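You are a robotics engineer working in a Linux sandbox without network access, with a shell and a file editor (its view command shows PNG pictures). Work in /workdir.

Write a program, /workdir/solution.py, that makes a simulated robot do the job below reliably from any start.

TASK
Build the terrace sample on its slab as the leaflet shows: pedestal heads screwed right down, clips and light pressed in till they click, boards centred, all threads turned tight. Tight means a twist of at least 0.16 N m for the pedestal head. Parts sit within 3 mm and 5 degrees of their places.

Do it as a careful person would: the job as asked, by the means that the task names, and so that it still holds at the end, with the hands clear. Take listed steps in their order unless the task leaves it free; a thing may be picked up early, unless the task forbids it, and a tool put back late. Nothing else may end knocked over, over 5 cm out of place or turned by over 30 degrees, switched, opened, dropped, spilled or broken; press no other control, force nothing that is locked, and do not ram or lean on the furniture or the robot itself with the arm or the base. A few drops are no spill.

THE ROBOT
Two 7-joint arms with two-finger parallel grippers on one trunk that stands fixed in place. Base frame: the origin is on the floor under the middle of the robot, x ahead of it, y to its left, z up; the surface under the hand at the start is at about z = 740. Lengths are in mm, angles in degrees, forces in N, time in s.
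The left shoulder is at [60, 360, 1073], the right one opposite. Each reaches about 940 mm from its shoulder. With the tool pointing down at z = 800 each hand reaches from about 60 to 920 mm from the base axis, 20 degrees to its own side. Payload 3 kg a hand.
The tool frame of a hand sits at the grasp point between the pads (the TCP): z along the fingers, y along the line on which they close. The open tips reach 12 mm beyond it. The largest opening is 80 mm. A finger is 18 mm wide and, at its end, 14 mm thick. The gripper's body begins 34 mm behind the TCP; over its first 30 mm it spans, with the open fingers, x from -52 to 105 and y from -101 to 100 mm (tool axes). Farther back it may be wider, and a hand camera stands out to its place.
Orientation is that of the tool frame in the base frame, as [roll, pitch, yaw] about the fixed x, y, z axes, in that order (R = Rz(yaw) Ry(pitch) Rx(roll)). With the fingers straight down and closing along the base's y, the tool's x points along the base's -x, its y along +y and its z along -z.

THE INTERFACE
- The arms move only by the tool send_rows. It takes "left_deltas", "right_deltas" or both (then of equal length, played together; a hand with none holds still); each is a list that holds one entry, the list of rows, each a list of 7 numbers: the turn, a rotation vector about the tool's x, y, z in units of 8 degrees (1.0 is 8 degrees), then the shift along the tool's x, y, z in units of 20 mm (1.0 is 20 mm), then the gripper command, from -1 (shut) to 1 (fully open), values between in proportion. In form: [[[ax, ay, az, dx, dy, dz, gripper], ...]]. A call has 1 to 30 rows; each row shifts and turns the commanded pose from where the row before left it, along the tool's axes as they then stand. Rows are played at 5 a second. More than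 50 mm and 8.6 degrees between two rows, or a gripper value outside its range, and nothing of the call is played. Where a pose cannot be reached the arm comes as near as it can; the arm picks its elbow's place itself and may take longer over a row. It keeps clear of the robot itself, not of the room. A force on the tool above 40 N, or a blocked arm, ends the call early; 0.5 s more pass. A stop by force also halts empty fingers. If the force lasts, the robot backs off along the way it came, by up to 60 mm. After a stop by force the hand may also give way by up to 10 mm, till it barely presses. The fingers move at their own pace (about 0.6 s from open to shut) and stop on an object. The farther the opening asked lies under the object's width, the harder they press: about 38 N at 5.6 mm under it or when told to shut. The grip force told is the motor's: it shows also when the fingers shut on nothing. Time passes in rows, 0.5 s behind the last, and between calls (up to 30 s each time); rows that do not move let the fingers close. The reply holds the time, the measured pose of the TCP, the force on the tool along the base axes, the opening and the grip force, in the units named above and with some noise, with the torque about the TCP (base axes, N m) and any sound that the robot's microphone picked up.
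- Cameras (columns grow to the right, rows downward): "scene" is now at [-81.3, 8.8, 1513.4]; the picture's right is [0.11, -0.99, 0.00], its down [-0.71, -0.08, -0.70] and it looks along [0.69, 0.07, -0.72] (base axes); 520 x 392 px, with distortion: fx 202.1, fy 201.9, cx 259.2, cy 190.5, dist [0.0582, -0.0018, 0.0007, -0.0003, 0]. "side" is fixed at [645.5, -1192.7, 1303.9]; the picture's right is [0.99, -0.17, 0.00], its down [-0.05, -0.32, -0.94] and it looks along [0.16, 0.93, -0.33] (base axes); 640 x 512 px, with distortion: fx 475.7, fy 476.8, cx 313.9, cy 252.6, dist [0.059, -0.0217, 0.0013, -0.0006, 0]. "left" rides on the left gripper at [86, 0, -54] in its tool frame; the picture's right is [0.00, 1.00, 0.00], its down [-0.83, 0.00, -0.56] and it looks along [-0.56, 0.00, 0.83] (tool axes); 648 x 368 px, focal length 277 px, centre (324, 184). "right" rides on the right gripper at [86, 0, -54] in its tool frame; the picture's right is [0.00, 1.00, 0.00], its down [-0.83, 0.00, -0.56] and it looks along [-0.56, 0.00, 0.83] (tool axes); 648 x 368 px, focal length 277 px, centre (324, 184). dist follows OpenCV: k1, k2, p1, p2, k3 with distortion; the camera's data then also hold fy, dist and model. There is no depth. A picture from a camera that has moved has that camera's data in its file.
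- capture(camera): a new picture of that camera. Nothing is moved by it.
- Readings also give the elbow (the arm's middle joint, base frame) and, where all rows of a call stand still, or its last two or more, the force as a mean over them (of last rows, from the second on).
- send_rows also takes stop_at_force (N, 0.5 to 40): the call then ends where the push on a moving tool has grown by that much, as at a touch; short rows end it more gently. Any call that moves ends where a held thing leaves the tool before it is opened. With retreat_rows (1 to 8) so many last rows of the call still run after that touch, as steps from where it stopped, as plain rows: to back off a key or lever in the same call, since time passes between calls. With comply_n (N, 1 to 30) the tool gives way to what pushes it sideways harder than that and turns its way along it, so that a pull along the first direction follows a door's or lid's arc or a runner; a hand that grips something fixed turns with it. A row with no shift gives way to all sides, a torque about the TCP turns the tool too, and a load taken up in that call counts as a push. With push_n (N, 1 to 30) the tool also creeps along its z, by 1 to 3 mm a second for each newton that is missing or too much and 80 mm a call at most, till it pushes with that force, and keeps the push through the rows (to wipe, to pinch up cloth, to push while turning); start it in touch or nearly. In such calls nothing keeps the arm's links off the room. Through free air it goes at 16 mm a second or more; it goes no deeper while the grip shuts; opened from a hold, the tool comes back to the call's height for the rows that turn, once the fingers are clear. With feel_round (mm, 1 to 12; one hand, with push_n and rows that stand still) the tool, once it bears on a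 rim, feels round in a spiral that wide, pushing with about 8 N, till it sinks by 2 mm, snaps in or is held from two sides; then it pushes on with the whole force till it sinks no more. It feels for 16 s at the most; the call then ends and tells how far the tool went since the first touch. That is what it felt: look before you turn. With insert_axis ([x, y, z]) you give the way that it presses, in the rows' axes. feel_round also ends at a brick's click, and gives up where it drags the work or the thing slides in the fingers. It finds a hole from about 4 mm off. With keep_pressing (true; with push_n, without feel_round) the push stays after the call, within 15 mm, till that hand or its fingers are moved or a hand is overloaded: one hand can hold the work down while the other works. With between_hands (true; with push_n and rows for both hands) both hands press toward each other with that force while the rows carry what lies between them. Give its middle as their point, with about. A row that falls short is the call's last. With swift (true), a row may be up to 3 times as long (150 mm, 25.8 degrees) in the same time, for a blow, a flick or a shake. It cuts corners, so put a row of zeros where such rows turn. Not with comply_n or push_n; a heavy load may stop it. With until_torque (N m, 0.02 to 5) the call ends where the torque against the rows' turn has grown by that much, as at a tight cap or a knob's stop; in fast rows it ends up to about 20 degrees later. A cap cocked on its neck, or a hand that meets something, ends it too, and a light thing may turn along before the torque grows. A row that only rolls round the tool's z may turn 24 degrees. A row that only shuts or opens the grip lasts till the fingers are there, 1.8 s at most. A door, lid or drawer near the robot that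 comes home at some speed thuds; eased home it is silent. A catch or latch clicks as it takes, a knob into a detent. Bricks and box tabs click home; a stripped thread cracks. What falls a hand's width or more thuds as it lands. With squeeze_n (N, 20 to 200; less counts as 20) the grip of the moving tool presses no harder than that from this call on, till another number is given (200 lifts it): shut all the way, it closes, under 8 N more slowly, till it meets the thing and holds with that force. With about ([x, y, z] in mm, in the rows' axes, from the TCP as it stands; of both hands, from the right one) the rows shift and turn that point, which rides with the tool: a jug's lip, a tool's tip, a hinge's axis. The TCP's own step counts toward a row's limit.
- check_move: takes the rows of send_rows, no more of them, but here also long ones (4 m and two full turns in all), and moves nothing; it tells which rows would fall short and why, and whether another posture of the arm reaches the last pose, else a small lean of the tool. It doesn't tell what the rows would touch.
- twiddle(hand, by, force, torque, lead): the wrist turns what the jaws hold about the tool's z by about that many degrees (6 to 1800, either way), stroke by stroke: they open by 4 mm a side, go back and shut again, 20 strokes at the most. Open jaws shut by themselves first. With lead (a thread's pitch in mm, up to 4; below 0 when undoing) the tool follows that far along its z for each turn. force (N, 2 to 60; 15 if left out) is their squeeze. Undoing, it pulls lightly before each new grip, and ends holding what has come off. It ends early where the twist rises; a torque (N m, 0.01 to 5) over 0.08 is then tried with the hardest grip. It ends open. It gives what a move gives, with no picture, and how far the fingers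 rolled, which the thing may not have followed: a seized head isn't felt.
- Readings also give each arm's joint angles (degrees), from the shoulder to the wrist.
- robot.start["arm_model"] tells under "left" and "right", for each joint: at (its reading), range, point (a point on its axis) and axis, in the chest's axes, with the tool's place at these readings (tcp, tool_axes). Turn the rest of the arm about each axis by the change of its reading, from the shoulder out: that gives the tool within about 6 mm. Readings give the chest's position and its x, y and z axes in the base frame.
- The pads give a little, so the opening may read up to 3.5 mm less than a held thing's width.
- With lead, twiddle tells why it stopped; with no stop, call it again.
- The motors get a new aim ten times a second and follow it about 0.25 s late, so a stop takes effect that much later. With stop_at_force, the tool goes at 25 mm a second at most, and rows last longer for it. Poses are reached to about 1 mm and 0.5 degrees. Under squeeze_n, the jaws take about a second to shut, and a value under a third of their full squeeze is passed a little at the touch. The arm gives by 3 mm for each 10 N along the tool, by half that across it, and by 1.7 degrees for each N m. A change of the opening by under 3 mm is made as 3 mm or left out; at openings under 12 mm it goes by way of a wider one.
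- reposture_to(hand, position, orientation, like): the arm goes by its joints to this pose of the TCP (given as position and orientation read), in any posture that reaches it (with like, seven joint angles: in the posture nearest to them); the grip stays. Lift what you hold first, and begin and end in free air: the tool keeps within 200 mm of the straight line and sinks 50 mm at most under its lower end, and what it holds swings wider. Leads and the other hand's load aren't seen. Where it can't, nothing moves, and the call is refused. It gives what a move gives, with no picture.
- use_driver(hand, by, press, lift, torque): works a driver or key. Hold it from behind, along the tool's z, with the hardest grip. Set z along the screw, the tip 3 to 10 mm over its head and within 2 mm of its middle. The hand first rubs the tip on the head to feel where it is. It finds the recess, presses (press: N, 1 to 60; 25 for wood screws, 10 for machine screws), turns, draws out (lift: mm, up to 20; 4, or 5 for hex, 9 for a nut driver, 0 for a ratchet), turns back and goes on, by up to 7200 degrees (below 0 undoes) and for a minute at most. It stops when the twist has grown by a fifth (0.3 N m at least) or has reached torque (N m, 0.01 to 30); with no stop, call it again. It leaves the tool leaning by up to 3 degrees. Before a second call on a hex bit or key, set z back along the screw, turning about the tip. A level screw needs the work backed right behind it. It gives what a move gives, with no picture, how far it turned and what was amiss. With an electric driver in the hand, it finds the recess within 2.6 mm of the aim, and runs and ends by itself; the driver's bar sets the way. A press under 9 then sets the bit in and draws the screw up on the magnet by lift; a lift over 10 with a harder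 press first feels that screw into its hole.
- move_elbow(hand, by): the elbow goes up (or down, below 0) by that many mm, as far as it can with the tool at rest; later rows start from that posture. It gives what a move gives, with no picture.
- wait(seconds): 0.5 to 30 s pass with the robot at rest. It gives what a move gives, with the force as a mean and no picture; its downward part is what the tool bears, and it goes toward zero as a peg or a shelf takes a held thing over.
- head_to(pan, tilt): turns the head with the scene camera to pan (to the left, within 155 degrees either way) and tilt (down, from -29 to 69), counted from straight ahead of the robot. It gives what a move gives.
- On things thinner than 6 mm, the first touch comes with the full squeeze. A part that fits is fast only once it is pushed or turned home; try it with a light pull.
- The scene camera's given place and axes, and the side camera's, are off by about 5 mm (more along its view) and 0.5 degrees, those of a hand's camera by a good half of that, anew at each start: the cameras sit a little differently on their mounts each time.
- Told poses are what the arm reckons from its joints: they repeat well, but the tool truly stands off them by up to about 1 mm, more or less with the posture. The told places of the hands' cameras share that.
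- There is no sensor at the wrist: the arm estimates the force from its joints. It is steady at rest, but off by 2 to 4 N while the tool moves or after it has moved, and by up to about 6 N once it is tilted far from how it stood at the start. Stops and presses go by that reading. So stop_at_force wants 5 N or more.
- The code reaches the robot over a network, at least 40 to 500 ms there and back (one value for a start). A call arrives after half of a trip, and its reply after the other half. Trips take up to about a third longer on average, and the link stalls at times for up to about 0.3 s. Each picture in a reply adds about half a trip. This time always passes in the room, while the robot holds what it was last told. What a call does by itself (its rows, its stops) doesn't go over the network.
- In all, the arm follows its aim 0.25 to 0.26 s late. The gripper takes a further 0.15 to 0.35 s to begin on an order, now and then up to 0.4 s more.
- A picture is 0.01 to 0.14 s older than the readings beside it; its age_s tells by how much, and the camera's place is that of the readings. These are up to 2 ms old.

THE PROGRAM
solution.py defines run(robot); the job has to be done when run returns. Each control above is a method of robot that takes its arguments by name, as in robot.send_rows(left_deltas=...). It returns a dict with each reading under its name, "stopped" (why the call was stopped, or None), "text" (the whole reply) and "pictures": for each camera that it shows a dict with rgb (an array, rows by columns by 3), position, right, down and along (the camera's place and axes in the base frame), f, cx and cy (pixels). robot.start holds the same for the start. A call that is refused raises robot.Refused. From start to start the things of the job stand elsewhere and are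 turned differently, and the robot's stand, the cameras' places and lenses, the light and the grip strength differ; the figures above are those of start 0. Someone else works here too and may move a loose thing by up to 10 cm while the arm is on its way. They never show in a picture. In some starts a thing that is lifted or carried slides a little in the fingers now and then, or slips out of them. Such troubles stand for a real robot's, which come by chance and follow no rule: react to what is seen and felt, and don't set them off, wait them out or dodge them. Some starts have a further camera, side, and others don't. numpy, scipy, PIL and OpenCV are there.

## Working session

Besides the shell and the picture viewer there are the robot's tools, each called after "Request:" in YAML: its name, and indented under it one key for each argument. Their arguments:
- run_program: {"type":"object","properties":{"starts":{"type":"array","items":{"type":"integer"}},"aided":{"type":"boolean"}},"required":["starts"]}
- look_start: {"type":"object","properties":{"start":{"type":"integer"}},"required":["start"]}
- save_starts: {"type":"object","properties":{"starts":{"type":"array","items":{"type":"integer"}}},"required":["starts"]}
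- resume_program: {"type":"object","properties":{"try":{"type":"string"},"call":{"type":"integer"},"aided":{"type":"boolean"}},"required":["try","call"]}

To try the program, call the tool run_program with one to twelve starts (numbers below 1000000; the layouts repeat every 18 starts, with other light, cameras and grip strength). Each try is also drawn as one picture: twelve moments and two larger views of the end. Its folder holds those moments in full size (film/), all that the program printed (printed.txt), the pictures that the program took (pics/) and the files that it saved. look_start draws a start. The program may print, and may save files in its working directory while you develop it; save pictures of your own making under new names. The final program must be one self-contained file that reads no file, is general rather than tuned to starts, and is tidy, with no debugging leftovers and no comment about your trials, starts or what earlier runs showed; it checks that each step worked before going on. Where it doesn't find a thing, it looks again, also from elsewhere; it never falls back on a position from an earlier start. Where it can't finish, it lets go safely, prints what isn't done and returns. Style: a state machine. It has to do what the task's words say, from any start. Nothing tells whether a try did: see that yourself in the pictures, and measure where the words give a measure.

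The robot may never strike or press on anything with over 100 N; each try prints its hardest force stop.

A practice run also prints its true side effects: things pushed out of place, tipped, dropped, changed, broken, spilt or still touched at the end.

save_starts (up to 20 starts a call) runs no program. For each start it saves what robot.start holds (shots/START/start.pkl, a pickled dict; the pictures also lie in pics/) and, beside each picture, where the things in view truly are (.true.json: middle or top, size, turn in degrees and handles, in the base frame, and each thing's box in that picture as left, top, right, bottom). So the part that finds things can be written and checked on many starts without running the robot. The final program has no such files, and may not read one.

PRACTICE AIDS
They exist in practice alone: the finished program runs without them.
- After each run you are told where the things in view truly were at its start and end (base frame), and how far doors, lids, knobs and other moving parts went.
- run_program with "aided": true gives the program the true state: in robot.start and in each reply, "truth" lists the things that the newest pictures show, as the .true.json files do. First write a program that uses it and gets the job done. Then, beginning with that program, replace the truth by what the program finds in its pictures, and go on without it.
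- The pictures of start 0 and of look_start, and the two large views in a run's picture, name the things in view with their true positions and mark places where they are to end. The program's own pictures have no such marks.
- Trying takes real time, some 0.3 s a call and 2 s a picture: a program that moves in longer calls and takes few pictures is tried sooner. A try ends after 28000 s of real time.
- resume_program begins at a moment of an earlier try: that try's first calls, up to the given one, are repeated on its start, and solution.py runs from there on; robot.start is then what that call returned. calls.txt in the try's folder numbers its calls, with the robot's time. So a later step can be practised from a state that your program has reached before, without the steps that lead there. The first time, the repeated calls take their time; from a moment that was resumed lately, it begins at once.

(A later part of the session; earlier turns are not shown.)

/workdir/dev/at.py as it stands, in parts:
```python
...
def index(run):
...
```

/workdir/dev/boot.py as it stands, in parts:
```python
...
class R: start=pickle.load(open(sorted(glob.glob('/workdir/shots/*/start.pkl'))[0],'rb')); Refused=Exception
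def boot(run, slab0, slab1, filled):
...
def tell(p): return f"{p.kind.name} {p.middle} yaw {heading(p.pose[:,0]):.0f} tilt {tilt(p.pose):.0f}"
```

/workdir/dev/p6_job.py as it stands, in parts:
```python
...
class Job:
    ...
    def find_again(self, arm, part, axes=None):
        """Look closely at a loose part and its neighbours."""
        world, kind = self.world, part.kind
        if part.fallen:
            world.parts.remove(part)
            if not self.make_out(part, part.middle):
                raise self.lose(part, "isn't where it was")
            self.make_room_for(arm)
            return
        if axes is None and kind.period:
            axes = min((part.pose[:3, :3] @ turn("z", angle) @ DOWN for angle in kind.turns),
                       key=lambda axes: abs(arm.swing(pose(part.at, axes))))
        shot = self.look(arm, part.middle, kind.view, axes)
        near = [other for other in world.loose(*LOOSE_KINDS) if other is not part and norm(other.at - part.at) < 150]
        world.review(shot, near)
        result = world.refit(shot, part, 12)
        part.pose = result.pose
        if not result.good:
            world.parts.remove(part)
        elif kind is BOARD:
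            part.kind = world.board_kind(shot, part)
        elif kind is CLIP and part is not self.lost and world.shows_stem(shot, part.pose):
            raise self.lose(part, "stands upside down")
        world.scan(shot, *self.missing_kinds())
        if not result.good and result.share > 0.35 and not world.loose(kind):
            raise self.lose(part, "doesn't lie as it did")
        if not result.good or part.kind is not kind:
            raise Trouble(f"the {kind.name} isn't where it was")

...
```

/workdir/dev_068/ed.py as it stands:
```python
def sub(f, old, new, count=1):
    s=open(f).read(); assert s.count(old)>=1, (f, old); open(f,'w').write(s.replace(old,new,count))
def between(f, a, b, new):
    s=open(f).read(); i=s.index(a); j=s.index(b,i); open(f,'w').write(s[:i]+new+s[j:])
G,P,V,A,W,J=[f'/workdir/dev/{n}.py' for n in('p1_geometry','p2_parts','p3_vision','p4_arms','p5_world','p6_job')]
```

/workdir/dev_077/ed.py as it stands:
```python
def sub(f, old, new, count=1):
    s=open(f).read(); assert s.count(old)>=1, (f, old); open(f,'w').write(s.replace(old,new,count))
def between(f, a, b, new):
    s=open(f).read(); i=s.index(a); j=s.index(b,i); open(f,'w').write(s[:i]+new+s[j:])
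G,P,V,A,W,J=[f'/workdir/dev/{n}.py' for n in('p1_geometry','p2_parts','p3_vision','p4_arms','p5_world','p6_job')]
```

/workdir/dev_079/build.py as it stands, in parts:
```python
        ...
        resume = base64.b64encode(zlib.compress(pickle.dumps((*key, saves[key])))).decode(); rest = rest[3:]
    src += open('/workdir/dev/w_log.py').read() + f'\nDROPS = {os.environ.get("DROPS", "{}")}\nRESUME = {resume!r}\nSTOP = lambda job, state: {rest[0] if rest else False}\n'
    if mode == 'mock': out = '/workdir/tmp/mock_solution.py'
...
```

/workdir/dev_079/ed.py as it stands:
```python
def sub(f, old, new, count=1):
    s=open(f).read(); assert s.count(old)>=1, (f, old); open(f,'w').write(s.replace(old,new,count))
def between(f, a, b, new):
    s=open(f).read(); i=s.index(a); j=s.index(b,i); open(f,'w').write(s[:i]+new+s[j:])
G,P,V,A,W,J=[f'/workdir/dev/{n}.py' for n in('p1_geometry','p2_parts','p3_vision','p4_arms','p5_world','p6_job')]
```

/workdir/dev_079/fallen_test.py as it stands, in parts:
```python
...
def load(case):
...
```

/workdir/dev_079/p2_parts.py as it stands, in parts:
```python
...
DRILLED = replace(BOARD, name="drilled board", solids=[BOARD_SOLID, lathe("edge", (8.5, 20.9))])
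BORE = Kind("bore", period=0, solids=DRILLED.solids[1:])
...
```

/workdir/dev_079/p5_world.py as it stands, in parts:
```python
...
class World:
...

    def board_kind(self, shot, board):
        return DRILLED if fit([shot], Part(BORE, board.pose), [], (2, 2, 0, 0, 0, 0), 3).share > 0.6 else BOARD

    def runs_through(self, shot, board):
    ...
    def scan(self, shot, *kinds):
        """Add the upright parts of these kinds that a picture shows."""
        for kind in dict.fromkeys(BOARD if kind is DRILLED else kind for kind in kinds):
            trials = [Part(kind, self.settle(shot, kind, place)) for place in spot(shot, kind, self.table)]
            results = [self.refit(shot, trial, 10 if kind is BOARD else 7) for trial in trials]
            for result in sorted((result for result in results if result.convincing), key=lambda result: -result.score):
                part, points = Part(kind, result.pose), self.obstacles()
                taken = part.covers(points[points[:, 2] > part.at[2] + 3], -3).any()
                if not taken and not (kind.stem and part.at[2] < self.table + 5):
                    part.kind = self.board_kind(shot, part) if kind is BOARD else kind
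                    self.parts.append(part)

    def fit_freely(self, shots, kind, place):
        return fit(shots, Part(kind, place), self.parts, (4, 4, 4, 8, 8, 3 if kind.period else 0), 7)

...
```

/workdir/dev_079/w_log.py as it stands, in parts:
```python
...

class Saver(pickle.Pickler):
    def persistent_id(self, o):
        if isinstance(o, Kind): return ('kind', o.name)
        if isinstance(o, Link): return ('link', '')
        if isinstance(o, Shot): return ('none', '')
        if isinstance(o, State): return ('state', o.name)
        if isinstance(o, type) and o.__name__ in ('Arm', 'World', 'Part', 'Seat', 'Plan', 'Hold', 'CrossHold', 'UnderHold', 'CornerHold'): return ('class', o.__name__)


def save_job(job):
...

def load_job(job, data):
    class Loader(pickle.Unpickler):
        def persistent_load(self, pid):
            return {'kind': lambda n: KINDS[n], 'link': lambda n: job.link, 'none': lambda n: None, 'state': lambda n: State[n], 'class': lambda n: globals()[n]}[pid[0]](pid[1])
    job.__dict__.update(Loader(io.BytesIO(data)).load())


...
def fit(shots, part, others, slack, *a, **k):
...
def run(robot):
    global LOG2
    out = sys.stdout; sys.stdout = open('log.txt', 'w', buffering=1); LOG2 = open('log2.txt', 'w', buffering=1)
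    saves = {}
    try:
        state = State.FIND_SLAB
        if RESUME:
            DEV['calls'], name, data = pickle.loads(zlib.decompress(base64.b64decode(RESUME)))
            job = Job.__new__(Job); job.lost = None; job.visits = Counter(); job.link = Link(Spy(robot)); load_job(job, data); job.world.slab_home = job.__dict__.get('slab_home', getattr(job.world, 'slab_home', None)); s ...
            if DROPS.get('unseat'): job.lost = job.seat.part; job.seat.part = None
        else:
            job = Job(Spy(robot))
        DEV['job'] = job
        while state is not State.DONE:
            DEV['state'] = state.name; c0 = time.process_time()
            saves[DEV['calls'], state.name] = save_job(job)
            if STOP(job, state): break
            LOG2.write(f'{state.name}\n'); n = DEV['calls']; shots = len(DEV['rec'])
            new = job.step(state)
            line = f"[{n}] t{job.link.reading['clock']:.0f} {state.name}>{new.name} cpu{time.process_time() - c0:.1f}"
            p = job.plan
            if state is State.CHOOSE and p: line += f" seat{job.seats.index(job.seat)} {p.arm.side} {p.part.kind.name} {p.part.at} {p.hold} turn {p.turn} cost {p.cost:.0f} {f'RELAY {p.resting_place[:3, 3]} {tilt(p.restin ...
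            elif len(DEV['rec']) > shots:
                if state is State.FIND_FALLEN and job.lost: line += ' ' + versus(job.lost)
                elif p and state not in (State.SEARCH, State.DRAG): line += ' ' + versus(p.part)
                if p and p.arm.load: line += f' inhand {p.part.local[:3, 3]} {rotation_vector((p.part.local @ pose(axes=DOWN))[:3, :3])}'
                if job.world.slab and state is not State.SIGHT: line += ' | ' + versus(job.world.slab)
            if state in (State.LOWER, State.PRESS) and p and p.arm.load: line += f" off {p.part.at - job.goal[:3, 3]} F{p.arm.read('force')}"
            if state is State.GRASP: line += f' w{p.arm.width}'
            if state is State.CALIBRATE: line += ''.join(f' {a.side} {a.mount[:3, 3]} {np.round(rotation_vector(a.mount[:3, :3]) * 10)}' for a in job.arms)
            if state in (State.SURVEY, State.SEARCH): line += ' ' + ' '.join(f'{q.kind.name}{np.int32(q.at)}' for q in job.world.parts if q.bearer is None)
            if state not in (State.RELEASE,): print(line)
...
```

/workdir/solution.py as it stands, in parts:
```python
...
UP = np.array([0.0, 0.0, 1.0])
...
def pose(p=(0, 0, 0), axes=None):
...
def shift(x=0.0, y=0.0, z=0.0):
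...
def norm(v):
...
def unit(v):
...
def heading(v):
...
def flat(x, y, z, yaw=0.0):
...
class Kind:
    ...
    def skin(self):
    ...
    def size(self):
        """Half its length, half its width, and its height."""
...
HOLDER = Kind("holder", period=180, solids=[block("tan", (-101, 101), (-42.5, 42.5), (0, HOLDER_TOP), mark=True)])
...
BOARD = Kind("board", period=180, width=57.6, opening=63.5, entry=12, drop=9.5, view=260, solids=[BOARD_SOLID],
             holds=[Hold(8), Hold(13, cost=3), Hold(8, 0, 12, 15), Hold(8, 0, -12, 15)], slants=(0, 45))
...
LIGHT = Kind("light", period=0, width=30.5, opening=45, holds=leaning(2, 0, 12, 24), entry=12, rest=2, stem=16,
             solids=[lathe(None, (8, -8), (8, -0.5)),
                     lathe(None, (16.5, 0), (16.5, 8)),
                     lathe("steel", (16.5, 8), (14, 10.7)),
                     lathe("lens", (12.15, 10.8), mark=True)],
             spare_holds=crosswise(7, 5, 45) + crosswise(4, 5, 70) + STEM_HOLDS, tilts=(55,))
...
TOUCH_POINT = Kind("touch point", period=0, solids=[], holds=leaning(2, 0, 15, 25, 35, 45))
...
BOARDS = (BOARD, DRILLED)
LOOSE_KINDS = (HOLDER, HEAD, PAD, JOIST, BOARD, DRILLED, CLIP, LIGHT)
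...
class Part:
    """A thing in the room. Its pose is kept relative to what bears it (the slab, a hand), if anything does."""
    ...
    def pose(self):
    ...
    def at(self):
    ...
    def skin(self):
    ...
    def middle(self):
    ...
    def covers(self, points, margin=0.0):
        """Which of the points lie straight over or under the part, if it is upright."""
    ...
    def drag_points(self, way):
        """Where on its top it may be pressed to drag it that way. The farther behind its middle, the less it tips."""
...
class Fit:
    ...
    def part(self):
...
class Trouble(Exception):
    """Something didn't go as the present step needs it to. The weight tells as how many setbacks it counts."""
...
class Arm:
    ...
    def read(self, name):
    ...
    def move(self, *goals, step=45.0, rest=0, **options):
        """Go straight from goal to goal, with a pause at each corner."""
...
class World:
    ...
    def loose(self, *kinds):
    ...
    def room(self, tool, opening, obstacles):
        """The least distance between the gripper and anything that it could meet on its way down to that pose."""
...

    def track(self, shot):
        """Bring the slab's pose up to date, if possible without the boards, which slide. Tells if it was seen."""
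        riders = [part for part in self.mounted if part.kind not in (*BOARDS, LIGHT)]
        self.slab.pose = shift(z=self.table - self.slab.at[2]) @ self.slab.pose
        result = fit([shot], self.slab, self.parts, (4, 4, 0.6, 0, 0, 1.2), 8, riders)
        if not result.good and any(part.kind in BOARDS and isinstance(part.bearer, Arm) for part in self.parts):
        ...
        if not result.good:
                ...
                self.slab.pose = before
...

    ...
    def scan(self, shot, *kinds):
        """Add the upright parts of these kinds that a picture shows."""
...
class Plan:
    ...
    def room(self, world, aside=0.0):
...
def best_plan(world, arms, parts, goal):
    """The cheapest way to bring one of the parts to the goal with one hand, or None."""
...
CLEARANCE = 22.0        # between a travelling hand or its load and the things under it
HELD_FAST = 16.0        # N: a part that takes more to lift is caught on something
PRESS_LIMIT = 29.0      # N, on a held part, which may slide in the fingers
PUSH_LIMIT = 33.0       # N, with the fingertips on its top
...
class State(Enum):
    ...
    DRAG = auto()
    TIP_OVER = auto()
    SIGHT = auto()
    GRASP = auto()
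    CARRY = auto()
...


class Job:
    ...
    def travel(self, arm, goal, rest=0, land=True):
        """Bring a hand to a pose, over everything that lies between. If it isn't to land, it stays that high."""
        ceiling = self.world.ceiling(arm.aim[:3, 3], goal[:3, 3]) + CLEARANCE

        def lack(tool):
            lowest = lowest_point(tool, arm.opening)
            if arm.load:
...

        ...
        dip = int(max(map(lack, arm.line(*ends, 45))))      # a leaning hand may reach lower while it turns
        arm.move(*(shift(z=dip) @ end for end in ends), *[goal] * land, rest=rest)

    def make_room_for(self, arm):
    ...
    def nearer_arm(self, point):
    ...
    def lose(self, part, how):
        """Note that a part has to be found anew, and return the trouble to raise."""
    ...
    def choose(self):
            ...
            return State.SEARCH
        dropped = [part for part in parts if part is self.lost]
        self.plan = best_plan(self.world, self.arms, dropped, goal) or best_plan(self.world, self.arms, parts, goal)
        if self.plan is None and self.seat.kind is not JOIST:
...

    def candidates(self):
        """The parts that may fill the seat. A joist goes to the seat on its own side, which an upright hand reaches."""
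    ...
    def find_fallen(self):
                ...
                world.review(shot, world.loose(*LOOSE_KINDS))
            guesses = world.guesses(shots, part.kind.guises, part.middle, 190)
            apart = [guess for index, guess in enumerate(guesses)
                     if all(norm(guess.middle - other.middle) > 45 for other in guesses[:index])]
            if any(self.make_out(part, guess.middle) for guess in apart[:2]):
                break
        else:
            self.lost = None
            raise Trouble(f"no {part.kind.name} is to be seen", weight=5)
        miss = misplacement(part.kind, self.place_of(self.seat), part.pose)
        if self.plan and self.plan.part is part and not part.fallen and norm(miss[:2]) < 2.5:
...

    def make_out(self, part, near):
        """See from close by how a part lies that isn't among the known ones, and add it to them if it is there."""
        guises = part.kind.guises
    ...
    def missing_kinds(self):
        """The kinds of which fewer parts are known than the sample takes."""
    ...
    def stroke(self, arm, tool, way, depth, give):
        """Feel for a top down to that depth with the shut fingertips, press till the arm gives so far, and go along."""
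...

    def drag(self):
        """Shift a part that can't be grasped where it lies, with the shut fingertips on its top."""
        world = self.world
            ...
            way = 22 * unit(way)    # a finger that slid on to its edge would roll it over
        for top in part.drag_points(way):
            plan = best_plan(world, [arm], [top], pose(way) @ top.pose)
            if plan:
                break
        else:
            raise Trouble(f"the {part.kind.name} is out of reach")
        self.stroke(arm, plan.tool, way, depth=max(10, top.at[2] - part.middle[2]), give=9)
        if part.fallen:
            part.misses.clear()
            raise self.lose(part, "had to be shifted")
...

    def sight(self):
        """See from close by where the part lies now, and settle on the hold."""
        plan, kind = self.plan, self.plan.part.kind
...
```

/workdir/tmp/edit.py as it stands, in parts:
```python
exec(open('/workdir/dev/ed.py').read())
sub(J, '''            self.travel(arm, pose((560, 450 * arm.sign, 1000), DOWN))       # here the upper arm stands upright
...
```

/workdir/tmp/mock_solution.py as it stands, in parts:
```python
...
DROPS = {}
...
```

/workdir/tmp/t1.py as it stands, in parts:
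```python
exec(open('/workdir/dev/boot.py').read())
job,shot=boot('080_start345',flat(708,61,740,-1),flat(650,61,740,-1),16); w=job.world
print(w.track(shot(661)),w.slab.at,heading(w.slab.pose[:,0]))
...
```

```bash
cd /workdir && cat > tmp/e.py <<'E'
exec(open('/workdir/dev/ed.py').read())
sub(J,'''        """Bring a hand to a pose, over everything that lies between. If it isn't to land, it stays that high."""
''','''        """Bring a hand to a pose, over everything that lies between. If it isn't to land, it stays that high.

        Below that height it goes slowly and stops at a touch, as something may lie there that wasn't seen.
        """
''')
sub(J,'''        arm.move(*(shift(z=dip) @ end for end in ends), *[goal] * land, rest=rest)
''','''        low = land and lack(goal) > 5
        arm.move(*(shift(z=dip) @ end for end in ends), *[ends[1] if low else goal] * land, rest=0 if low else rest)
        if low and arm.move(goal, step=5, rest=rest, stop_at_force=HELD_FAST):
            raise Trouble(f"the {arm.side} hand met something on its way down")
''')
sub(J,'''HELD_FAST = 16.0        # N: a part that takes more to lift is caught on something
''','''HELD_FAST = 16.0        # N: a hand or a part that takes more to move is caught on something
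''')
sub(J,'''    TIP_OVER = auto()
''','''    TIP_OVER = auto()
    SLIDE_OFF = auto()
''')
sub(J,'''        dropped = [part for part in parts if part is self.lost]
''','''        if any(self.world.leans(part) and not best_plan(self.world, self.arms, [part], goal) for part in parts):
            return State.SLIDE_OFF
        dropped = [part for part in parts if part is self.lost]
''')
sub(J,'''            guesses = world.guesses(shots, part.kind.guises, part.middle, 190)
            apart = [guess for index, guess in enumerate(guesses)
                     if all(norm(guess.middle - other.middle) > 45 for other in guesses[:index])]
            if any(self.make_out(part, guess.middle) for guess in apart[:2]):
                break
        else:
            self.lost = None
            raise Trouble(f"no {part.kind.name} is to be seen", weight=5)
''','''            if self.pick_out(part, shots):
                break
        else:
            self.lost = None
            raise Trouble(f"no {part.kind.name} is to be seen", weight=5)
        if part.kind is BOARD and BOARD in self.missing_kinds():    # its twin may lie on it or under it
            self.pick_out(Part(BOARD, part.pose), shots)
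''')
sub(J,'''    def make_out(self, part, near):
''','''    def pick_out(self, part, shots):
        """Look closely at the likeliest places that wide pictures give for a part. Tells whether it was there."""
        guesses = self.world.guesses(shots, part.kind.guises, part.middle, 190)
        apart = [guess for index, guess in enumerate(guesses)
                 if all(norm(guess.middle - other.middle) > 45 for other in guesses[:index])]
        return any(self.make_out(part, guess.middle) for guess in apart[:2])

    def make_out(self, part, near):
''')
sub(J,'''    def drag(self):
''','''    def draw_along(self, arm, part, way):
        """Stroke a part that way, at the first place on its top where the fingers have room."""
        for top in part.drag_points(way):
            plan = best_plan(self.world, [arm], [top], pose(way) @ top.pose)
            if plan:
                break
        else:
            raise Trouble(f"the {part.kind.name} is out of reach")
        self.stroke(arm, plan.tool, way, depth=max(10, top.at[2] - part.middle[2]), give=9)

    def drag(self):
''')
sub(J,'''        for top in part.drag_points(way):
            plan = best_plan(world, [arm], [top], pose(way) @ top.pose)
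            if plan:
                break
        else:
            raise Trouble(f"the {part.kind.name} is out of reach")
        self.stroke(arm, plan.tool, way, depth=max(10, top.at[2] - part.middle[2]), give=9)
        if part.fallen:
''','''        self.draw_along(arm, part, way)
        if part.fallen or part.kind in BOARDS:
''')
sub(J,'''    def sight(self):
''','''    def slide_off(self):
        """Push a board by its raised side off the one that it leans on, and draw it on till a finger fits between."""
        world = self.world
        board = next(filter(world.leans, self.candidates()))
        arm, way = self.nearer_arm(board.at), unit(board.pose[:3, 1] * (-1, -1, 0) * board.pose[2, 1])
        self.lose(board, "leans on another")
        under = np.append(board.middle[:2], world.table)
        behind = Part(TOUCH_POINT, pose(under - 58 * way + (BOARD.size[2] + 1) * UP))
        plan = best_plan(world, [arm], [behind], pose(60 * way) @ behind.pose)
        if plan is None:
            raise Trouble(f"the {board.kind.name} is out of reach")
        self.make_room_for(arm)
        arm.opening = 0
        self.travel(arm, plan.tool)
        if arm.move(pose(60 * way) @ plan.tool, step=4, stop_at_force=HELD_FAST):
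            raise Trouble(f"the {board.kind.name} doesn't slide")
        board.pose = flat(*(under + 17 * way), heading(board.pose[:3, 0]))
        self.draw_along(arm, board, 28 * way)
        return State.FIND_FALLEN

    def sight(self):
''')
sub(W,'''    def track(self, shot):
''','''    def leans(self, part):
        """Whether a part is a board with one side on the table and the other raised on a neighbour."""
        sloping = part.kind in BOARDS and abs(part.pose[2, 1]) > 0.2 and part.skin[:, 2].min() < self.table + 6
        return sloping and any(not other.fallen and other.covers(part.skin, 3).any() for other in self.loose(*BOARDS))

    def track(self, shot):
''')
E
python3 tmp/e.py && cat > tmp/t2.py <<'E'
exec(open('/workdir/dev/boot.py').read())
job,shot=boot('080_start345',flat(708,61,740,-1),flat(683,61,740,-2),16); w=job.world
print(w.track(shot(661)),w.slab.at)
m=index('080_start345')
for c in sorted(m)[6:12]:
    if 'right' in m[c].split('/')[-1]: w.scan(shot(c),HOLDER,LIGHT)
w.scan(shot(647),BOARD); print([tell(p) for p in w.loose(*LOOSE_KINDS)])
b=min(w.loose(BOARD),key=lambda p:p.at[0]); job.vacated.append((BOARD,b.pose)); b.pose=shift(90,0,80)@b.pose; job.lose(b,'')
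job.link.reading=R.start
src=open('/workdir/dev/w_log.py').read(); import io
exec(src[src.index('class Saver'):src.index('def load_job')])
pickle.dump({(657,'FIND_FALLEN'):save_job(job)},open('/workdir/runs/080_start345/saves.pkl','wb'))
E
python3 tmp/t2.py && sed -n 654,659p runs/080_start345/calls.txt && python3 - <<'E'
p='/workdir/dev/w_log.py'; s=open(p).read()
if "'reaim'" not in s:
    s=s.replace("            if DROPS.get('unseat')","            if DROPS.get('reaim'):\n                for a in job.arms: a.aim, a.opening = a.pose, a.width\n            if DROPS.get('unseat')"); open(p,'w').write(s)
E
DROPS="{'reaim':1}" python3 dev/build.py resume 080_start345 657 FIND_FALLEN "job.seats[17].part is not None or job.visits[State.RECOVER, job.seat] > 7"; python3 -c "import ast;ast.parse(open('/workdir/solution.py').read())"; cat dev/mockall.sh
```

```text
left [3, 5, 7] 0.98 [708.5  61.2 739.9]
right [10, 12, 14] 0.98 [708.1  61.4 740. ]
True [683.3  62.  739.7]
['holder [ 593.4 -249.7  745.9] yaw 85 tilt 0', 'light [ 586.6 -320.1  757.4] yaw 0 tilt 0', 'board [667.1 411.8 750.2] yaw -90 tilt 0', 'board [577.9 337.4 750.2] yaw 88 tilt 0', 'drilled board [765.1 378.  750.4] yaw -84 tilt 0']
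654 1610.5 s send_rows
655 1612.9 s send_rows
656 1614.6 s wait
657 1616.2 s send_rows
658 1621.5 s send_rows
659 1621.7 s capture
/workdir/solution.py 2302 lines
#!/bin/bash
# mockall.sh LAYOUTS...: runs the mock on each, results in tmp/mockall.txt
cd /workdir; python3 dev/build.py mock >/dev/null; : > tmp/mockall.txt
printf "%s\n" "$@" | OMP_NUM_THREADS=1 OPENBLAS_NUM_THREADS=1 xargs -P 2 -I{} sh -c 'python3 dev/mock.py {} > tmp/mock_{}.out 2>&1; echo "{}: $(tail -8 tmp/mock_{}.out | tr "\n" "|" | cut -c1-330)" >> tmp/mockall.txt'
```

Request:
resume_program:
  try: "080_start345"
  call: 657
  aided: true

```text
start 345: the program ran to its end; ended at 2240 s after 262 calls; force stops 0; side effects: none; picture: runs/081_start345/film.png
truly, at the start (base frame, mm): pedestal slab middle [708.0, 61.0, 766.0], turned -91.0 degrees; joist pad middle [715.0, -288.0, 744.0], turned -83.0 degrees; joist pad middle [706.0, -365.0, 744.0], turned -97.0 degrees; joist pad middle [790.0, -296.0, 744.0], turned -87.0 degrees; joist pad middle [795.0, -371.0, 744.0], turned -82.0 degrees; aluminium joist middle [868.0, 398.0, 752.0], turned 2.0 degrees; aluminium joist middle [893.0, -236.0, 752.0], turned 11.0 degrees; reeded teak board middle [577.0, 337.0, 750.0], turned -92.0 degrees; drilled teak board middle [765.0, 377.0, 750.0], turned -84.0 degrees; reeded teak board middle [667.0, 411.0, 750.0], turned -90.0 degrees; pedestal head middle [711.0, -122.0, 766.0], turned -81.0 degrees; pedestal head middle [706.0, -200.0, 766.0], turned -79.0 degrees; pedestal head middle [808.0, -119.0, 766.0], turned -93.0 degrees; pedestal head middle [783.0, -215.0, 766.0], turned -105.0 degrees; board clip middle [576.0, -168.0, 754.0], turned -95.0 degrees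; board clip middle [571.0, -216.0, 754.0], turned -95.0 degrees
truly, at the end (base frame, mm): pedestal slab middle [683.0, 61.0, 766.0], turned -92.0 degrees; joist pad middle [774.0, 138.0, 807.0], turned -39.0 degrees; joist pad middle [597.0, 143.0, 807.0], turned -53.0 degrees; joist pad middle [593.0, -16.0, 807.0], turned -72.0 degrees; joist pad middle [769.0, -22.0, 807.0], turned -59.0 degrees; aluminium joist middle [685.0, 142.0, 823.0], turned 88.0 degrees; aluminium joist middle [682.0, -19.0, 823.0], turned -92.0 degrees; reeded teak board middle [768.0, 350.0, 750.0], turned -90.0 degrees; drilled teak board middle [826.0, 379.0, 750.0], turned -90.0 degrees; reeded teak board middle [749.0, 59.0, 846.0], turned -91.0 degrees; pedestal head middle [774.0, 138.0, 804.0], turned -36.0 degrees; pedestal head middle [598.0, 144.0, 804.0], turned -32.0 degrees; pedestal head middle [593.0, -16.0, 804.0], turned -150.0 degrees; pedestal head middle [769.0, -22.0, 804.0], turned -76.0 degrees; board clip middle [685.0, 142.0, 837.0], turned -79.0 degrees; board clip middle [616.0, -16.0, 837.0], turned -68.0 degrees
29 log lines; last: [844] t2239 FIND_FALLEN>RECOVER cpu21.0 | slab [684.   60.4 740. ] err [ 1.  -0.6  0.5] dyaw 0.3 tilt 0.0/0
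DRAG: the board isn't where it was
FIND_FALLEN: no board is to be seen
FIND_FALLEN: no board is to be seen
```

```bash
cd /workdir; cut -c1-210 runs/081_start345/log.txt; python3 - <<'E'
import pickle,cv2,numpy as np
rec=pickle.load(open('/workdir/runs/081_start345/shots.pkl','rb'))
print(' '.join(f"{r['call']}{r['state'][:2]}" for r in rec[:34]))
tiles=[]
for i in (7,11,16,17,18,20):
    r=rec[i]; im=cv2.imdecode(np.frombuffer(r['pic']['rgb'],np.uint8),1)[...,::-1].copy(); cv2.putText(im,f"{i}:{r['call']}",(4,20),0,0.7,(0,255,255),2); tiles.append(cv2.resize(im,None,fx=.8,fy=.8,interpolation=cv2.INTER_AREA))
    print(i,[(t['centre'],t['tilt']) for t in r['truth'] if 'teak' in t['name']])
cv2.imwrite('/workdir/tmp/v.png',np.vstack([np.hstack(tiles[i:i+3]) for i in (0,3)]))
E
sed -n '/^def visible_outlines/,/^def match_outlines/p' dev/p3_vision.py
```

```text
[657] t1644 FIND_FALLEN>CHOOSE cpu5.7 board [689.8 349.7 754.2] err [ 0.3 -0.3 -1.4] dyaw -0.1 tilt 33.6/31 | slab [683.6  62.1 739.7] err [0.6 1.1 0.2] dyaw 0.2 tilt 0.0/0
[669] t1644 CHOOSE>SLIDE_OFF cpu0.0
[669] t1672 SLIDE_OFF>FIND_FALLEN cpu0.5
[677] t1700 FIND_FALLEN>CHOOSE cpu5.8 board [826.9 378.6 738.8] err [58.9 28.6 -0.8] dyaw -0.2 tilt 0.0/0 | slab [683.7  61.8 739.5] err [ 0.7  0.8 -0. ] dyaw 0.2 tilt 0.0/0
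[689] t1700 CHOOSE>SIGHT cpu0.0 seat16 left board [668.8 411.2 739.7] Hold(height=8, roll=0.0, pitch=0.0, cost=0.0, depth=5.0) turn 0 cost 5 
[689] t1705 SIGHT>GRASP cpu0.1 board [668.3 411.4 739.5] err [ 1.3  0.4 -0.1] dyaw -0.2 tilt 0.0/0
[691] t1716 GRASP>CARRY cpu0.1 board [667.2 411.7 758.5] err [ 0.2  0.7 18.9] dyaw -0.2 tilt 0.1/0 inhand [ 0.3  0.  20.3] [-0.1 -0.1  0.4] | slab [683.7  61.8 739.5] err [ 0.7  0.8 -0. ] dyaw 0.2 tilt 0.0/0 w5
[698] t1721 CARRY>LOWER cpu0.1 board [669.   62.9 904.2] err [ 0.1  0.8 -1.4] dyaw -0.4 tilt 0.4/0 inhand [ 0.3  0.2 21.2] [0.  0.2 0.4] | slab [683.5  61.6 739.4] err [ 0.5  0.6 -0.1] dyaw 0.2 tilt 0.0/0
[700] t1726 LOWER>RELEASE cpu0.0 off [-0.1  0.3 -1.4] F[1.2 0.8 0.6]
[706] t1750 CHECK>CHOOSE cpu0.3 board [749.9  59.3 835. ] err [ 0.9  0.3 -0.6] dyaw -0.0 tilt 0.0/0 | slab [683.6  61.3 739.7] err [0.6 0.3 0.2] dyaw 0.2 tilt 0.0/0
[717] t1750 CHOOSE>DRAG cpu0.1
DRAG: the board isn't where it was
[717] t1758 DRAG>RECOVER cpu0.8 | slab [683.6  61.3 739.7] err [0.6 0.3 0.2] dyaw 0.2 tilt 0.0/0
[720] t1761 RECOVER>CHOOSE cpu0.0
[721] t1761 CHOOSE>SEARCH cpu0.0
    ~ 738 move_elbow [559.8, 452.3, 1000.1] [104, 4, -115, 132, 5, 50, -15] 
    ~ 739 reposture_to [559.6, 452.0, 1000.8] [7, -2, -18, 132, 0, 50, -10] 
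[721] t1821 SEARCH>FIND_FALLEN cpu5.9 | slab [683.6  61.3 739.7] err [0.6 0.3 0.2] dyaw 0.2 tilt 0.0/0 slab[683  61 739] holder[ 593 -248  739] light[ 586 -319  751] drilled board[765 377 739] drilled board[826
    ~ 815 move_elbow [559.1, -450.2, 1000.3] [-115, 8, 105, 132, -9, 50, -3] 
    ~ 816 reposture_to [559.0, -449.9, 1000.0] [-14, -2, 4, 132, 0, 50, -10] 
FIND_FALLEN: no board is to be seen
[747] t2007 FIND_FALLEN>RECOVER cpu21.9 | slab [684.4  59.8 740. ] err [ 1.4 -1.2  0.5] dyaw 0.4 tilt 0.0/0
[822] t2012 RECOVER>CHOOSE cpu0.0
[823] t2012 CHOOSE>SEARCH cpu0.0
[823] t2055 SEARCH>FIND_FALLEN cpu5.9 | slab [684.4  59.8 740. ] err [ 1.4 -1.2  0.5] dyaw 0.4 tilt 0.0/0 slab[684  59 739] holder[ 593 -248  738] light[ 586 -319  751] drilled board[765 377 739] drilled board[
    ~ 868 move_elbow [559.4, -450.5, 1000.2] [-88, -8, 77, 132, 10, 51, -17] 
    ~ 869 reposture_to [559.7, -450.5, 1000.3] [-28, -2, 17, 132, 1, 50, -10] 
FIND_FALLEN: no board is to be seen
[844] t2239 FIND_FALLEN>RECOVER cpu21.0 | slab [684.   60.4 740. ] err [ 1.  -0.6  0.5] dyaw 0.3 tilt 0.0/0
659FI 661FI 663FI 665FI 667FI 669FI 679FI 681FI 683FI 685FI 687FI 689FI 691SI 694GR 700CA 708CH 717CH 720DR 724SE 727SE 729SE 732SE 734SE 741SE 744SE 747SE 749FI 751FI 753FI 756FI 758FI 760FI 763FI 765FI
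7 [([768.0, 350.0, 750.0], 0), ([826.0, 379.0, 750.0], 0), ([667.0, 411.0, 750.0], 0)]
11 [([768.0, 350.0, 750.0], 0), ([826.0, 379.0, 750.0], 0), ([667.0, 411.0, 750.0], 0)]
16 [([768.0, 350.0, 750.0], 0), ([826.0, 379.0, 750.0], 0), ([749.0, 59.0, 846.0], 0)]
17 [([768.0, 350.0, 750.0], 0), ([826.0, 379.0, 750.0], 0), ([749.0, 59.0, 846.0], 0)]
18 [([768.0, 350.0, 750.0], 0), ([826.0, 379.0, 750.0], 0), ([749.0, 59.0, 846.0], 0)]
20 [([768.0, 350.0, 750.0], 0), ([826.0, 379.0, 750.0], 0), ([749.0, 59.0, 846.0], 0)]
def visible_outlines(shot, camera, sought, others):
    """The outlines of the sought parts that nothing hides, as (colour, points in the base frame, pixels, normals)."""
    pieces = []
    for index, (solids, place) in enumerate(sought + others + shot.fingers):
        eye = apply(inverse(place), camera[:3, 3])[2]
        pieces += [(place[2, 3] + abs(eye) - abs(eye - solid.top), apply(place, solid.points), solid.colour,
                    index < len(sought)) for solid in solids]
    pieces = [piece[1:] for piece in sorted(pieces, key=lambda piece: piece[0])]
    height, width = shot.rgb.shape[:2]
    front = np.full((height, width), -1, np.int16)
    drawn, to_camera = [], inverse(camera)
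    for index, (points, colour, wanted) in enumerate(pieces):
        points = apply(to_camera, points)
        points = points[points[:, 2] > 20]
        if len(points) > 3:
            cv2.fillConvexPoly(front, cv2.convexHull(np.int32(16 * shot.pixels(points))), index, shift=4)
            if wanted and colour:
                drawn.append((index, colour, points))
    colours = np.array([colour or "" for _, colour, _ in pieces] + [""])
    for index, colour, points in drawn:
        samples, pixels, normals = outline(shot, points)
        keep = ((pixels > 5) & (pixels < (width - 6, height - 6))).all(1)
        samples, pixels, normals = samples[keep], pixels[keep], normals[keep]
        inside, outside = (front[tuple(np.rint(pixels + step * normals).astype(int).T[::-1])] for step in (-1, 3))
        keep = (inside == index) & (outside < index) & (colours[outside] != colour)
        if keep.any():
            yield colour, apply(camera, samples[keep]), pixels[keep], normals[keep]


def find_edges(shot, colour, pixels, normals, reach):
    """The offsets along the normals to the strongest nearby edge of that colour, and where there is one."""
    image = shot.contrast(colour)
    steps = np.arange(-reach - 2, reach + 2.01, 0.5)
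    profile = 0
    for aside in (-1, 0, 1):
        where = np.float32((pixels + aside * normals[:, ::-1] * (-1, 1))[:, None] + steps[:, None] * normals[:, None])
        profile += cv2.remap(image, where[..., 0], where[..., 1], cv2.INTER_LINEAR, borderMode=cv2.BORDER_REPLICATE) / 3
    smooth = (profile[:, :-2] + profile[:, 1:-1] + profile[:, 2:]) / 3
    drop = smooth[:, :-4] - smooth[:, 4:]
    if colour in ("edge", "rim", "lens"):
        drop = abs(drop)
    before, here, after, steps = drop[:, :-2], drop[:, 1:-1], drop[:, 2:], steps[4:-4]
    peaks = here * (here >= before) * (here > after)
    best = np.arange(len(pixels)), np.argmax(peaks * np.exp(-0.5 * (steps / (reach + 1)) ** 2), axis=1)
    bend = np.minimum(before[best] - 2 * here[best] + after[best], -1e-6)
    return steps[best[1]] + 0.25 * (before[best] - after[best]) / bend, peaks[best] > CONTRAST[colour][1]


def match_outlines(shot, camera, sought, others, reach):
```

View /workdir/tmp/v.png

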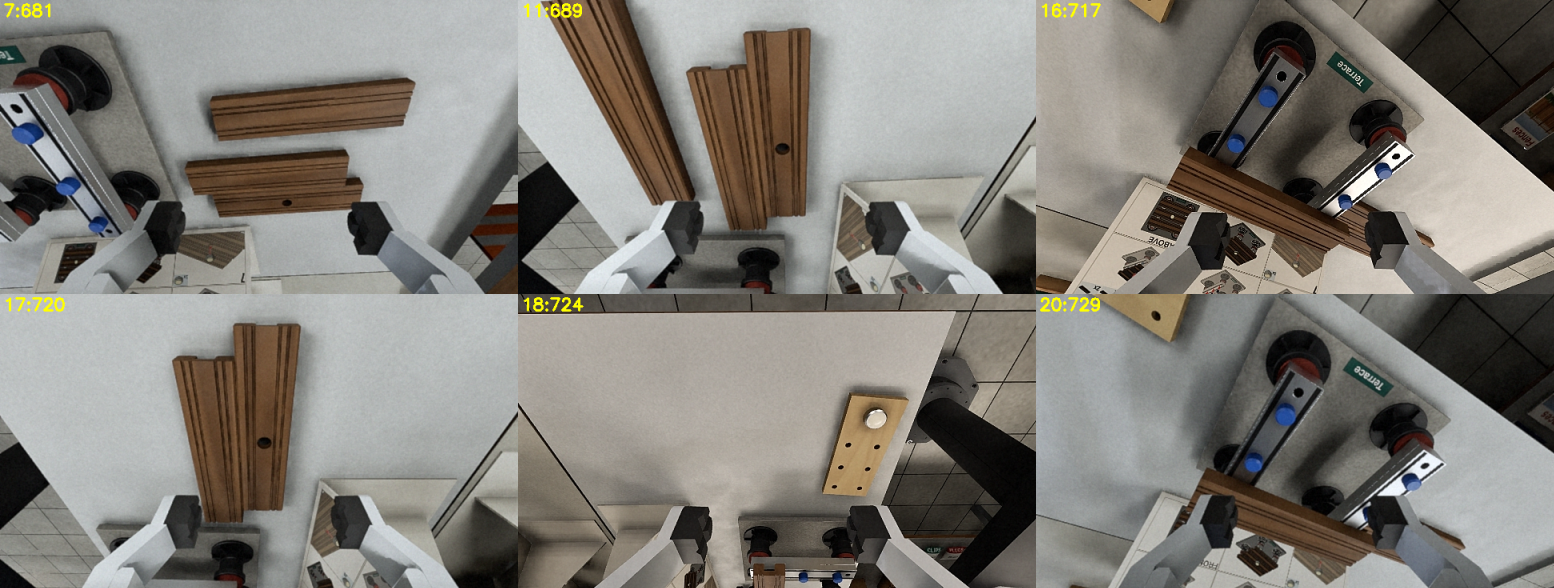

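```bash
cd /workdir && cat > tmp/e.py <<'E'
exec(open('/workdir/dev/ed.py').read())
sub(W,'''    def board_kind(self, shot, board):
        return DRILLED if fit([shot], Part(BORE, board.pose), [], (2, 2, 0, 0, 0, 0), 3).share > 0.6 else BOARD
''','''    def seek_bore(self, shot, board):
        """If a board shows a bore, it is the drilled one, and any other that was taken for that is a plain one."""
        if fit([shot], Part(BORE, board.pose), [], (2, 2, 0, 0, 0, 0), 3).share > 0.6:
            for other in self.loose(*BOARDS):
                other.kind = DRILLED if other is board else BOARD
''')
sub(W,'''                    part.kind = self.board_kind(shot, part) if kind is BOARD else kind
                    self.parts.append(part)
''','''                    self.parts.append(part)
                    if kind is BOARD:
                        self.seek_bore(shot, part)
''')
sub(J,'''            part.kind = world.board_kind(shot, part)
''','''            world.seek_bore(shot, part)
''')
sub(J,'''self.draw_along(arm, board, 28 * way)''','''self.draw_along(arm, board, 14 * way)''')
sub(J,'''flat(*(under + 17 * way)''','''flat(*(under + 35 * way)''')
E
python3 tmp/e.py; grep -n "board_kind" dev/p*.py dev/w_log.py; grep -n " SLIDE_OFF " runs/081_start345/log2.txt | cut -c1-150; sed -n '/^SIGHT/,/^CHECK/p' runs/081_start345/log2.txt | grep -v "  fit" | cut -c1-140 | head -20
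```

```text
80:  670 SLIDE_OFF t1651.8 l n10 [637.6, 351.9, 828.2] [-179.9, 0.2, 165.1] F[0.3, 1.3, -1.5] Tz-0.16 w0.0 J[40, 34, -39, 119, 36, 38, -38] 
81:  671 SLIDE_OFF t1654.8 l n11 [637.3, 352.4, 776.6] [-179.8, 0.2, 165.1] F[-0.4, 1.0, -0.8] Tz-0.2 w0.0 J[36, 40, -33, 117, 40, 34, -41] 
82:  672 SLIDE_OFF t1658.8 l n16 [696.8, 351.2, 776.4] [-179.8, 0.2, 165.1] F[0.5, 1.2, -1.6] Tz-0.28 w0.0 J[32, 48, -33, 104, 39, 40, -38] 
83:  673 SLIDE_OFF t1661.7 l n5 [713.9, 359.8, 830.2] [171.8, 8.0, 164.2] F[-0.9, 0.5, -1.3] Tz-0.01 w0.0 J[38, 43, -38, 109, 37, 31, -36] 
84:  674 SLIDE_OFF t1664.1 l n8 [713.5, 360.4, 791.1] [171.8, 8.0, 164.2] F[1.6, 0.4, -0.6] Tz-0.12 w0.0 J[35, 47, -35, 108, 39, 27, -38] 
85:  675 SLIDE_OFF t1667.1 l n12 [713.2, 359.6, 775.0] [171.9, 8.0, 164.2] F[1.2, -0.5, -0.3] Tz-0.19 w0.0 J[34, 49, -33, 107, 40, 26, -38] ['stopped 
86:  676 SLIDE_OFF t1670.2 l n12 [741.5, 359.5, 774.9] [172.1, 8.3, 164.2] F[-3.1, 0.3, 15.3] Tz-0.15 w0.0 J[32, 52, -32, 100, 39, 29, -36] 
87:  677 SLIDE_OFF t1671.6 l n3 [741.1, 359.8, 795.7] [171.9, 8.0, 164.2] F[0.1, 0.8, -0.6] Tz-0.1 w0.0 J[33, 50, -34, 101, 37, 31, -35] 
SIGHT
  690 SIGHT t1705.4 l n6 [665.9, 471.1, 912.0] [-179.9, -0.1, 90.2] F[0.6, 1.4, -1.3] Tz-0.23 w63.8 J[24, 28, -37, 111, 22, 48, -115] 
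GRASP
  692 GRASP t1707.3 l n3 [666.1, 411.8, 827.2] [-179.9, -0.2, 90.2] F[0.3, 1.7, -0.4] Tz-0.16 w63.8 J[26, 36, -31, 113, 29, 39, -113] 
  693 GRASP t1709.8 l n9 [666.0, 411.6, 782.1] [-179.8, -0.1, 90.2] F[-1.0, 1.4, -0.6] Tz-0.27 w63.8 J[23, 41, -27, 111, 31, 35, -115] 
  695 GRASP t1711.2 l n1 [666.1, 411.8, 782.4] [-179.9, -0.1, 90.2] F[-0.9, 1.6, -0.8] Tz-0.28 w63.8 J[23, 41, -27, 111, 31, 35, -115] 
  696 GRASP t1713.0 l n5 [667.3, 411.0, 759.8] [-179.8, -0.1, 90.2] F[0.6, 1.4, 0.0] Tz-0.2 w63.8 J[21, 44, -25, 110, 32, 34, -116] 
  697 GRASP t1714.8 l n1 [667.3, 411.0, 759.8] [-179.9, -0.1, 90.2] F[0.5, 1.5, -0.1] Tz-0.2 w57.7 J[21, 44, -25, 110, 32, 34, -116] 
  698 GRASP t1716.3 l n4 [667.2, 411.3, 778.8] [-179.8, -0.1, 90.2] F[1.3, 0.9, -0.7] Tz-0.2 w57.7 J[23, 42, -28, 111, 32, 35, -115] 
CARRY
  699 CARRY t1720.7 l n14 [668.9, 62.5, 925.4] [-179.7, -0.1, 89.0] F[-0.2, 0.7, -1.8] Tz-0.17 w57.7 J[50, 35, -29, 95, 20, 55, -76] 
LOWER
  701 LOWER t1722.5 l n3 [748.4, 60.7, 903.9] [179.9, 0.2, 88.9] F[1.9, 1.2, -2.5] Tz-0.22 w57.7 J[40, 50, -25, 72, 22, 62, -78] 
  702 LOWER t1723.8 l n3 [748.9, 60.6, 876.8] [179.9, 0.1, 88.9] F[1.0, 1.7, -1.8] Tz-0.19 w57.7 J[41, 53, -26, 72, 24, 60, -79] 
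  703 LOWER t1726.2 l n8 [749.1, 59.4, 854.9] [180.0, 0.0, 88.9] F[1.2, 0.8, 0.6] Tz-0.05 w57.7 J[41, 55, -25, 72, 24, 59, -78] 
RELEASE
  704 RELEASE t1727.8 l n1 [749.0, 58.7, 855.7] [179.9, 0.1, 88.9] F[1.3, 1.3, -2.8] Tz0.0 w57.7 J[41, 54, -25, 72, 24, 59, -78] 
  705 RELEASE t1729.1 l n1 [749.2, 59.0, 856.1] [179.9, 0.1, 88.9] F[1.1, 1.1, -1.4] Tz-0.04 w63.8 J[41, 54, -25, 72, 24, 59, -78] 
  706 RELEASE t1730.3 l n2 [748.6, 58.8, 890.8] [179.9, 0.1, 88.9] F[0.2, 0.8, -1.2] Tz-0.27 w63.8 J[41, 51, -25, 72, 22, 62, -78] 
CHECK
```

```bash
cd /workdir && sed -i 's/flat(\*(under + 35 \* way)/flat(*(under + 38 * way)/' dev/p6_job.py && DROPS="{'reaim':1}" python3 dev/build.py resume 080_start345 657 FIND_FALLEN "(job.seats[16].part is not None and state is State.CARRY) or state is State.SEARCH or job.visits[State.RECOVER, job.seat] > 4" && python3 -c "import ast;ast.parse(open('/workdir/solution.py').read())"
```

```text
/workdir/solution.py 2306 lines
```

Request:
resume_program:
  try: "080_start345"
  call: 657
  aided: true

```text
start 345: the program ran to its end; ended at 1797 s after 84 calls; force stops 0; side effects: terrace board0 is still touched; picture: runs/082_start345/film.png
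truly, at the start (base frame, mm): pedestal slab middle [708.0, 61.0, 766.0], turned -91.0 degrees; joist pad middle [715.0, -288.0, 744.0], turned -83.0 degrees; joist pad middle [706.0, -365.0, 744.0], turned -97.0 degrees; joist pad middle [790.0, -296.0, 744.0], turned -87.0 degrees; joist pad middle [795.0, -371.0, 744.0], turned -82.0 degrees; aluminium joist middle [868.0, 398.0, 752.0], turned 2.0 degrees; aluminium joist middle [893.0, -236.0, 752.0], turned 11.0 degrees; reeded teak board middle [577.0, 337.0, 750.0], turned -92.0 degrees; drilled teak board middle [765.0, 377.0, 750.0], turned -84.0 degrees; reeded teak board middle [667.0, 411.0, 750.0], turned -90.0 degrees; pedestal head middle [711.0, -122.0, 766.0], turned -81.0 degrees; pedestal head middle [706.0, -200.0, 766.0], turned -79.0 degrees; pedestal head middle [808.0, -119.0, 766.0], turned -93.0 degrees; pedestal head middle [783.0, -215.0, 766.0], turned -105.0 degrees; board clip middle [576.0, -168.0, 754.0], turned -95.0 degrees; board clip middle [571.0, -216.0, 754.0], turned -95.0 degrees
truly, at the end (base frame, mm): pedestal slab middle [683.0, 61.0, 766.0], turned -92.0 degrees; joist pad middle [774.0, 138.0, 807.0], turned -39.0 degrees; joist pad middle [597.0, 143.0, 807.0], turned -53.0 degrees; joist pad middle [593.0, -16.0, 807.0], turned -72.0 degrees; joist pad middle [769.0, -22.0, 807.0], turned -59.0 degrees; aluminium joist middle [686.0, 142.0, 823.0], turned 88.0 degrees; aluminium joist middle [682.0, -19.0, 823.0], turned -92.0 degrees; reeded teak board middle [726.0, 321.0, 771.0], turned -78.0 degrees; drilled teak board middle [811.0, 381.0, 750.0], turned -83.0 degrees; reeded teak board middle [750.0, 60.0, 846.0], turned -92.0 degrees; pedestal head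 middle [774.0, 138.0, 804.0], turned -36.0 degrees; pedestal head middle [598.0, 144.0, 804.0], turned -32.0 degrees; pedestal head middle [593.0, -16.0, 804.0], turned -150.0 degrees; pedestal head middle [769.0, -22.0, 804.0], turned -76.0 degrees; board clip middle [686.0, 142.0, 837.0], turned -79.0 degrees; board clip middle [616.0, -16.0, 837.0], turned -68.0 degrees
22 log lines; last: [734] t1797 GRASP>CARRY cpu0.1 board [726.4 321.1 759.4] err [ 1.4  0.1 19.8] dyaw -0.0 tilt 0.1/0 inhand [ 0.3  0.1 19.6] [-0.3  0.   0.3] | slab [68
SIGHT: the fingers have no room at the board
DRAG: the board had to be shifted
```

```bash
cd /workdir; cut -c1-150 runs/082_start345/log.txt
```

```text
[657] t1644 FIND_FALLEN>CHOOSE cpu5.5 board [689.8 349.8 754.2] err [ 0.2 -0.3 -1.3] dyaw -0.0 tilt 33.1/31 | slab [683.6  62.1 739.7] err [0.6 1.1 0.
[669] t1644 CHOOSE>SLIDE_OFF cpu0.0
[669] t1669 SLIDE_OFF>FIND_FALLEN cpu0.5
[677] t1697 FIND_FALLEN>CHOOSE cpu5.7 board [756.8 352.7 739.4] err [ 0.8 -0.3 -0.2] dyaw -0.0 tilt 0.0/0 | slab [683.5  61.5 739.4] err [ 0.5  0.5 -0
[689] t1697 CHOOSE>SIGHT cpu0.0 seat16 left board [756.8 352.7 739.4] Hold(height=8, roll=0.0, pitch=0.0, cost=0.0, depth=5.0) turn 0 cost 4 
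SIGHT: the fingers have no room at the board
[689] t1702 SIGHT>RECOVER cpu0.8 board [756.7 352.5 739.4] err [ 0.7 -0.5 -0.2] dyaw 0.1 tilt 0.0/0
[691] t1705 RECOVER>CHOOSE cpu0.0
[692] t1705 CHOOSE>SIGHT cpu0.1 seat16 left board [668.6 412.2 739.6] Hold(height=8, roll=0.0, pitch=0.0, cost=0.0, depth=5.0) turn 0 cost 16 
[692] t1707 SIGHT>GRASP cpu0.1 board [668.1 410.8 739.4] err [ 1.1 -0.2 -0.2] dyaw -0.1 tilt 0.0/0
[694] t1717 GRASP>CARRY cpu0.1 board [668.  410.2 759.1] err [ 1.  -0.8 19.5] dyaw -0.1 tilt 0.1/0 inhand [-0.5  0.  19.9] [-0.1  0.1  0. ] | slab [68
[701] t1721 CARRY>LOWER cpu0.1 board [669.9  62.1 903.5] err [-0.  -0.9 -2.1] dyaw -0.0 tilt 0.3/0 inhand [-0.5  0.  20.2] [-0.1  0.4  0. ] | slab [68
[703] t1727 LOWER>RELEASE cpu0.0 off [ 0.2 -0.3 -0.8] F[ 0.1  0.9 -0.1]
[709] t1732 CHECK>CHOOSE cpu0.2 board [750.6  59.8 834.8] err [ 0.6 -0.2 -0.8] dyaw 0.2 tilt 0.0/0 | slab [684.3  62.1 739.4] err [ 1.3  1.1 -0.1] dya
[711] t1732 CHOOSE>DRAG cpu0.1
DRAG: the board had to be shifted
[711] t1750 DRAG>RECOVER cpu0.7 | slab [684.3  62.1 739.4] err [ 1.3  1.1 -0.1] dyaw 0.2 tilt 0.0/0
[718] t1753 RECOVER>FIND_FALLEN cpu0.0
[720] t1780 FIND_FALLEN>CHOOSE cpu5.7 board [726.1 320.8 738.8] err [ 1.1 -0.2 -0.8] dyaw 0.0 tilt 0.0/0 | slab [683.7  61.6 739.5] err [ 0.7  0.6 -0.
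[732] t1780 CHOOSE>SIGHT cpu0.0 seat17 left board [726.1 320.8 738.8] Hold(height=8, roll=0.0, pitch=0.0, cost=0.0, depth=5.0) turn 180 cost 4 
[732] t1786 SIGHT>GRASP cpu0.1 board [726.2 321.  738.8] err [ 1.2 -0.  -0.8] dyaw -0.0 tilt 0.0/0
[734] t1797 GRASP>CARRY cpu0.1 board [726.4 321.1 759.4] err [ 1.4  0.1 19.8] dyaw -0.0 tilt 0.1/0 inhand [ 0.3  0.1 19.6] [-0.3  0.   0.3] | slab [68
```

```bash
cd /workdir && python3 dev/build.py final && python3 dev/lint.py; python3 -c "import solution; print('ok', len(solution.State))"; cp solution.py solution_083.py; cp -r dev dev_083; diff solution_079.py solution.py | grep -c '^[<>]'
```

```text
/workdir/solution.py 2091 lines
unused: []
undefined top self
long: []
words: []
ok 26
86
```

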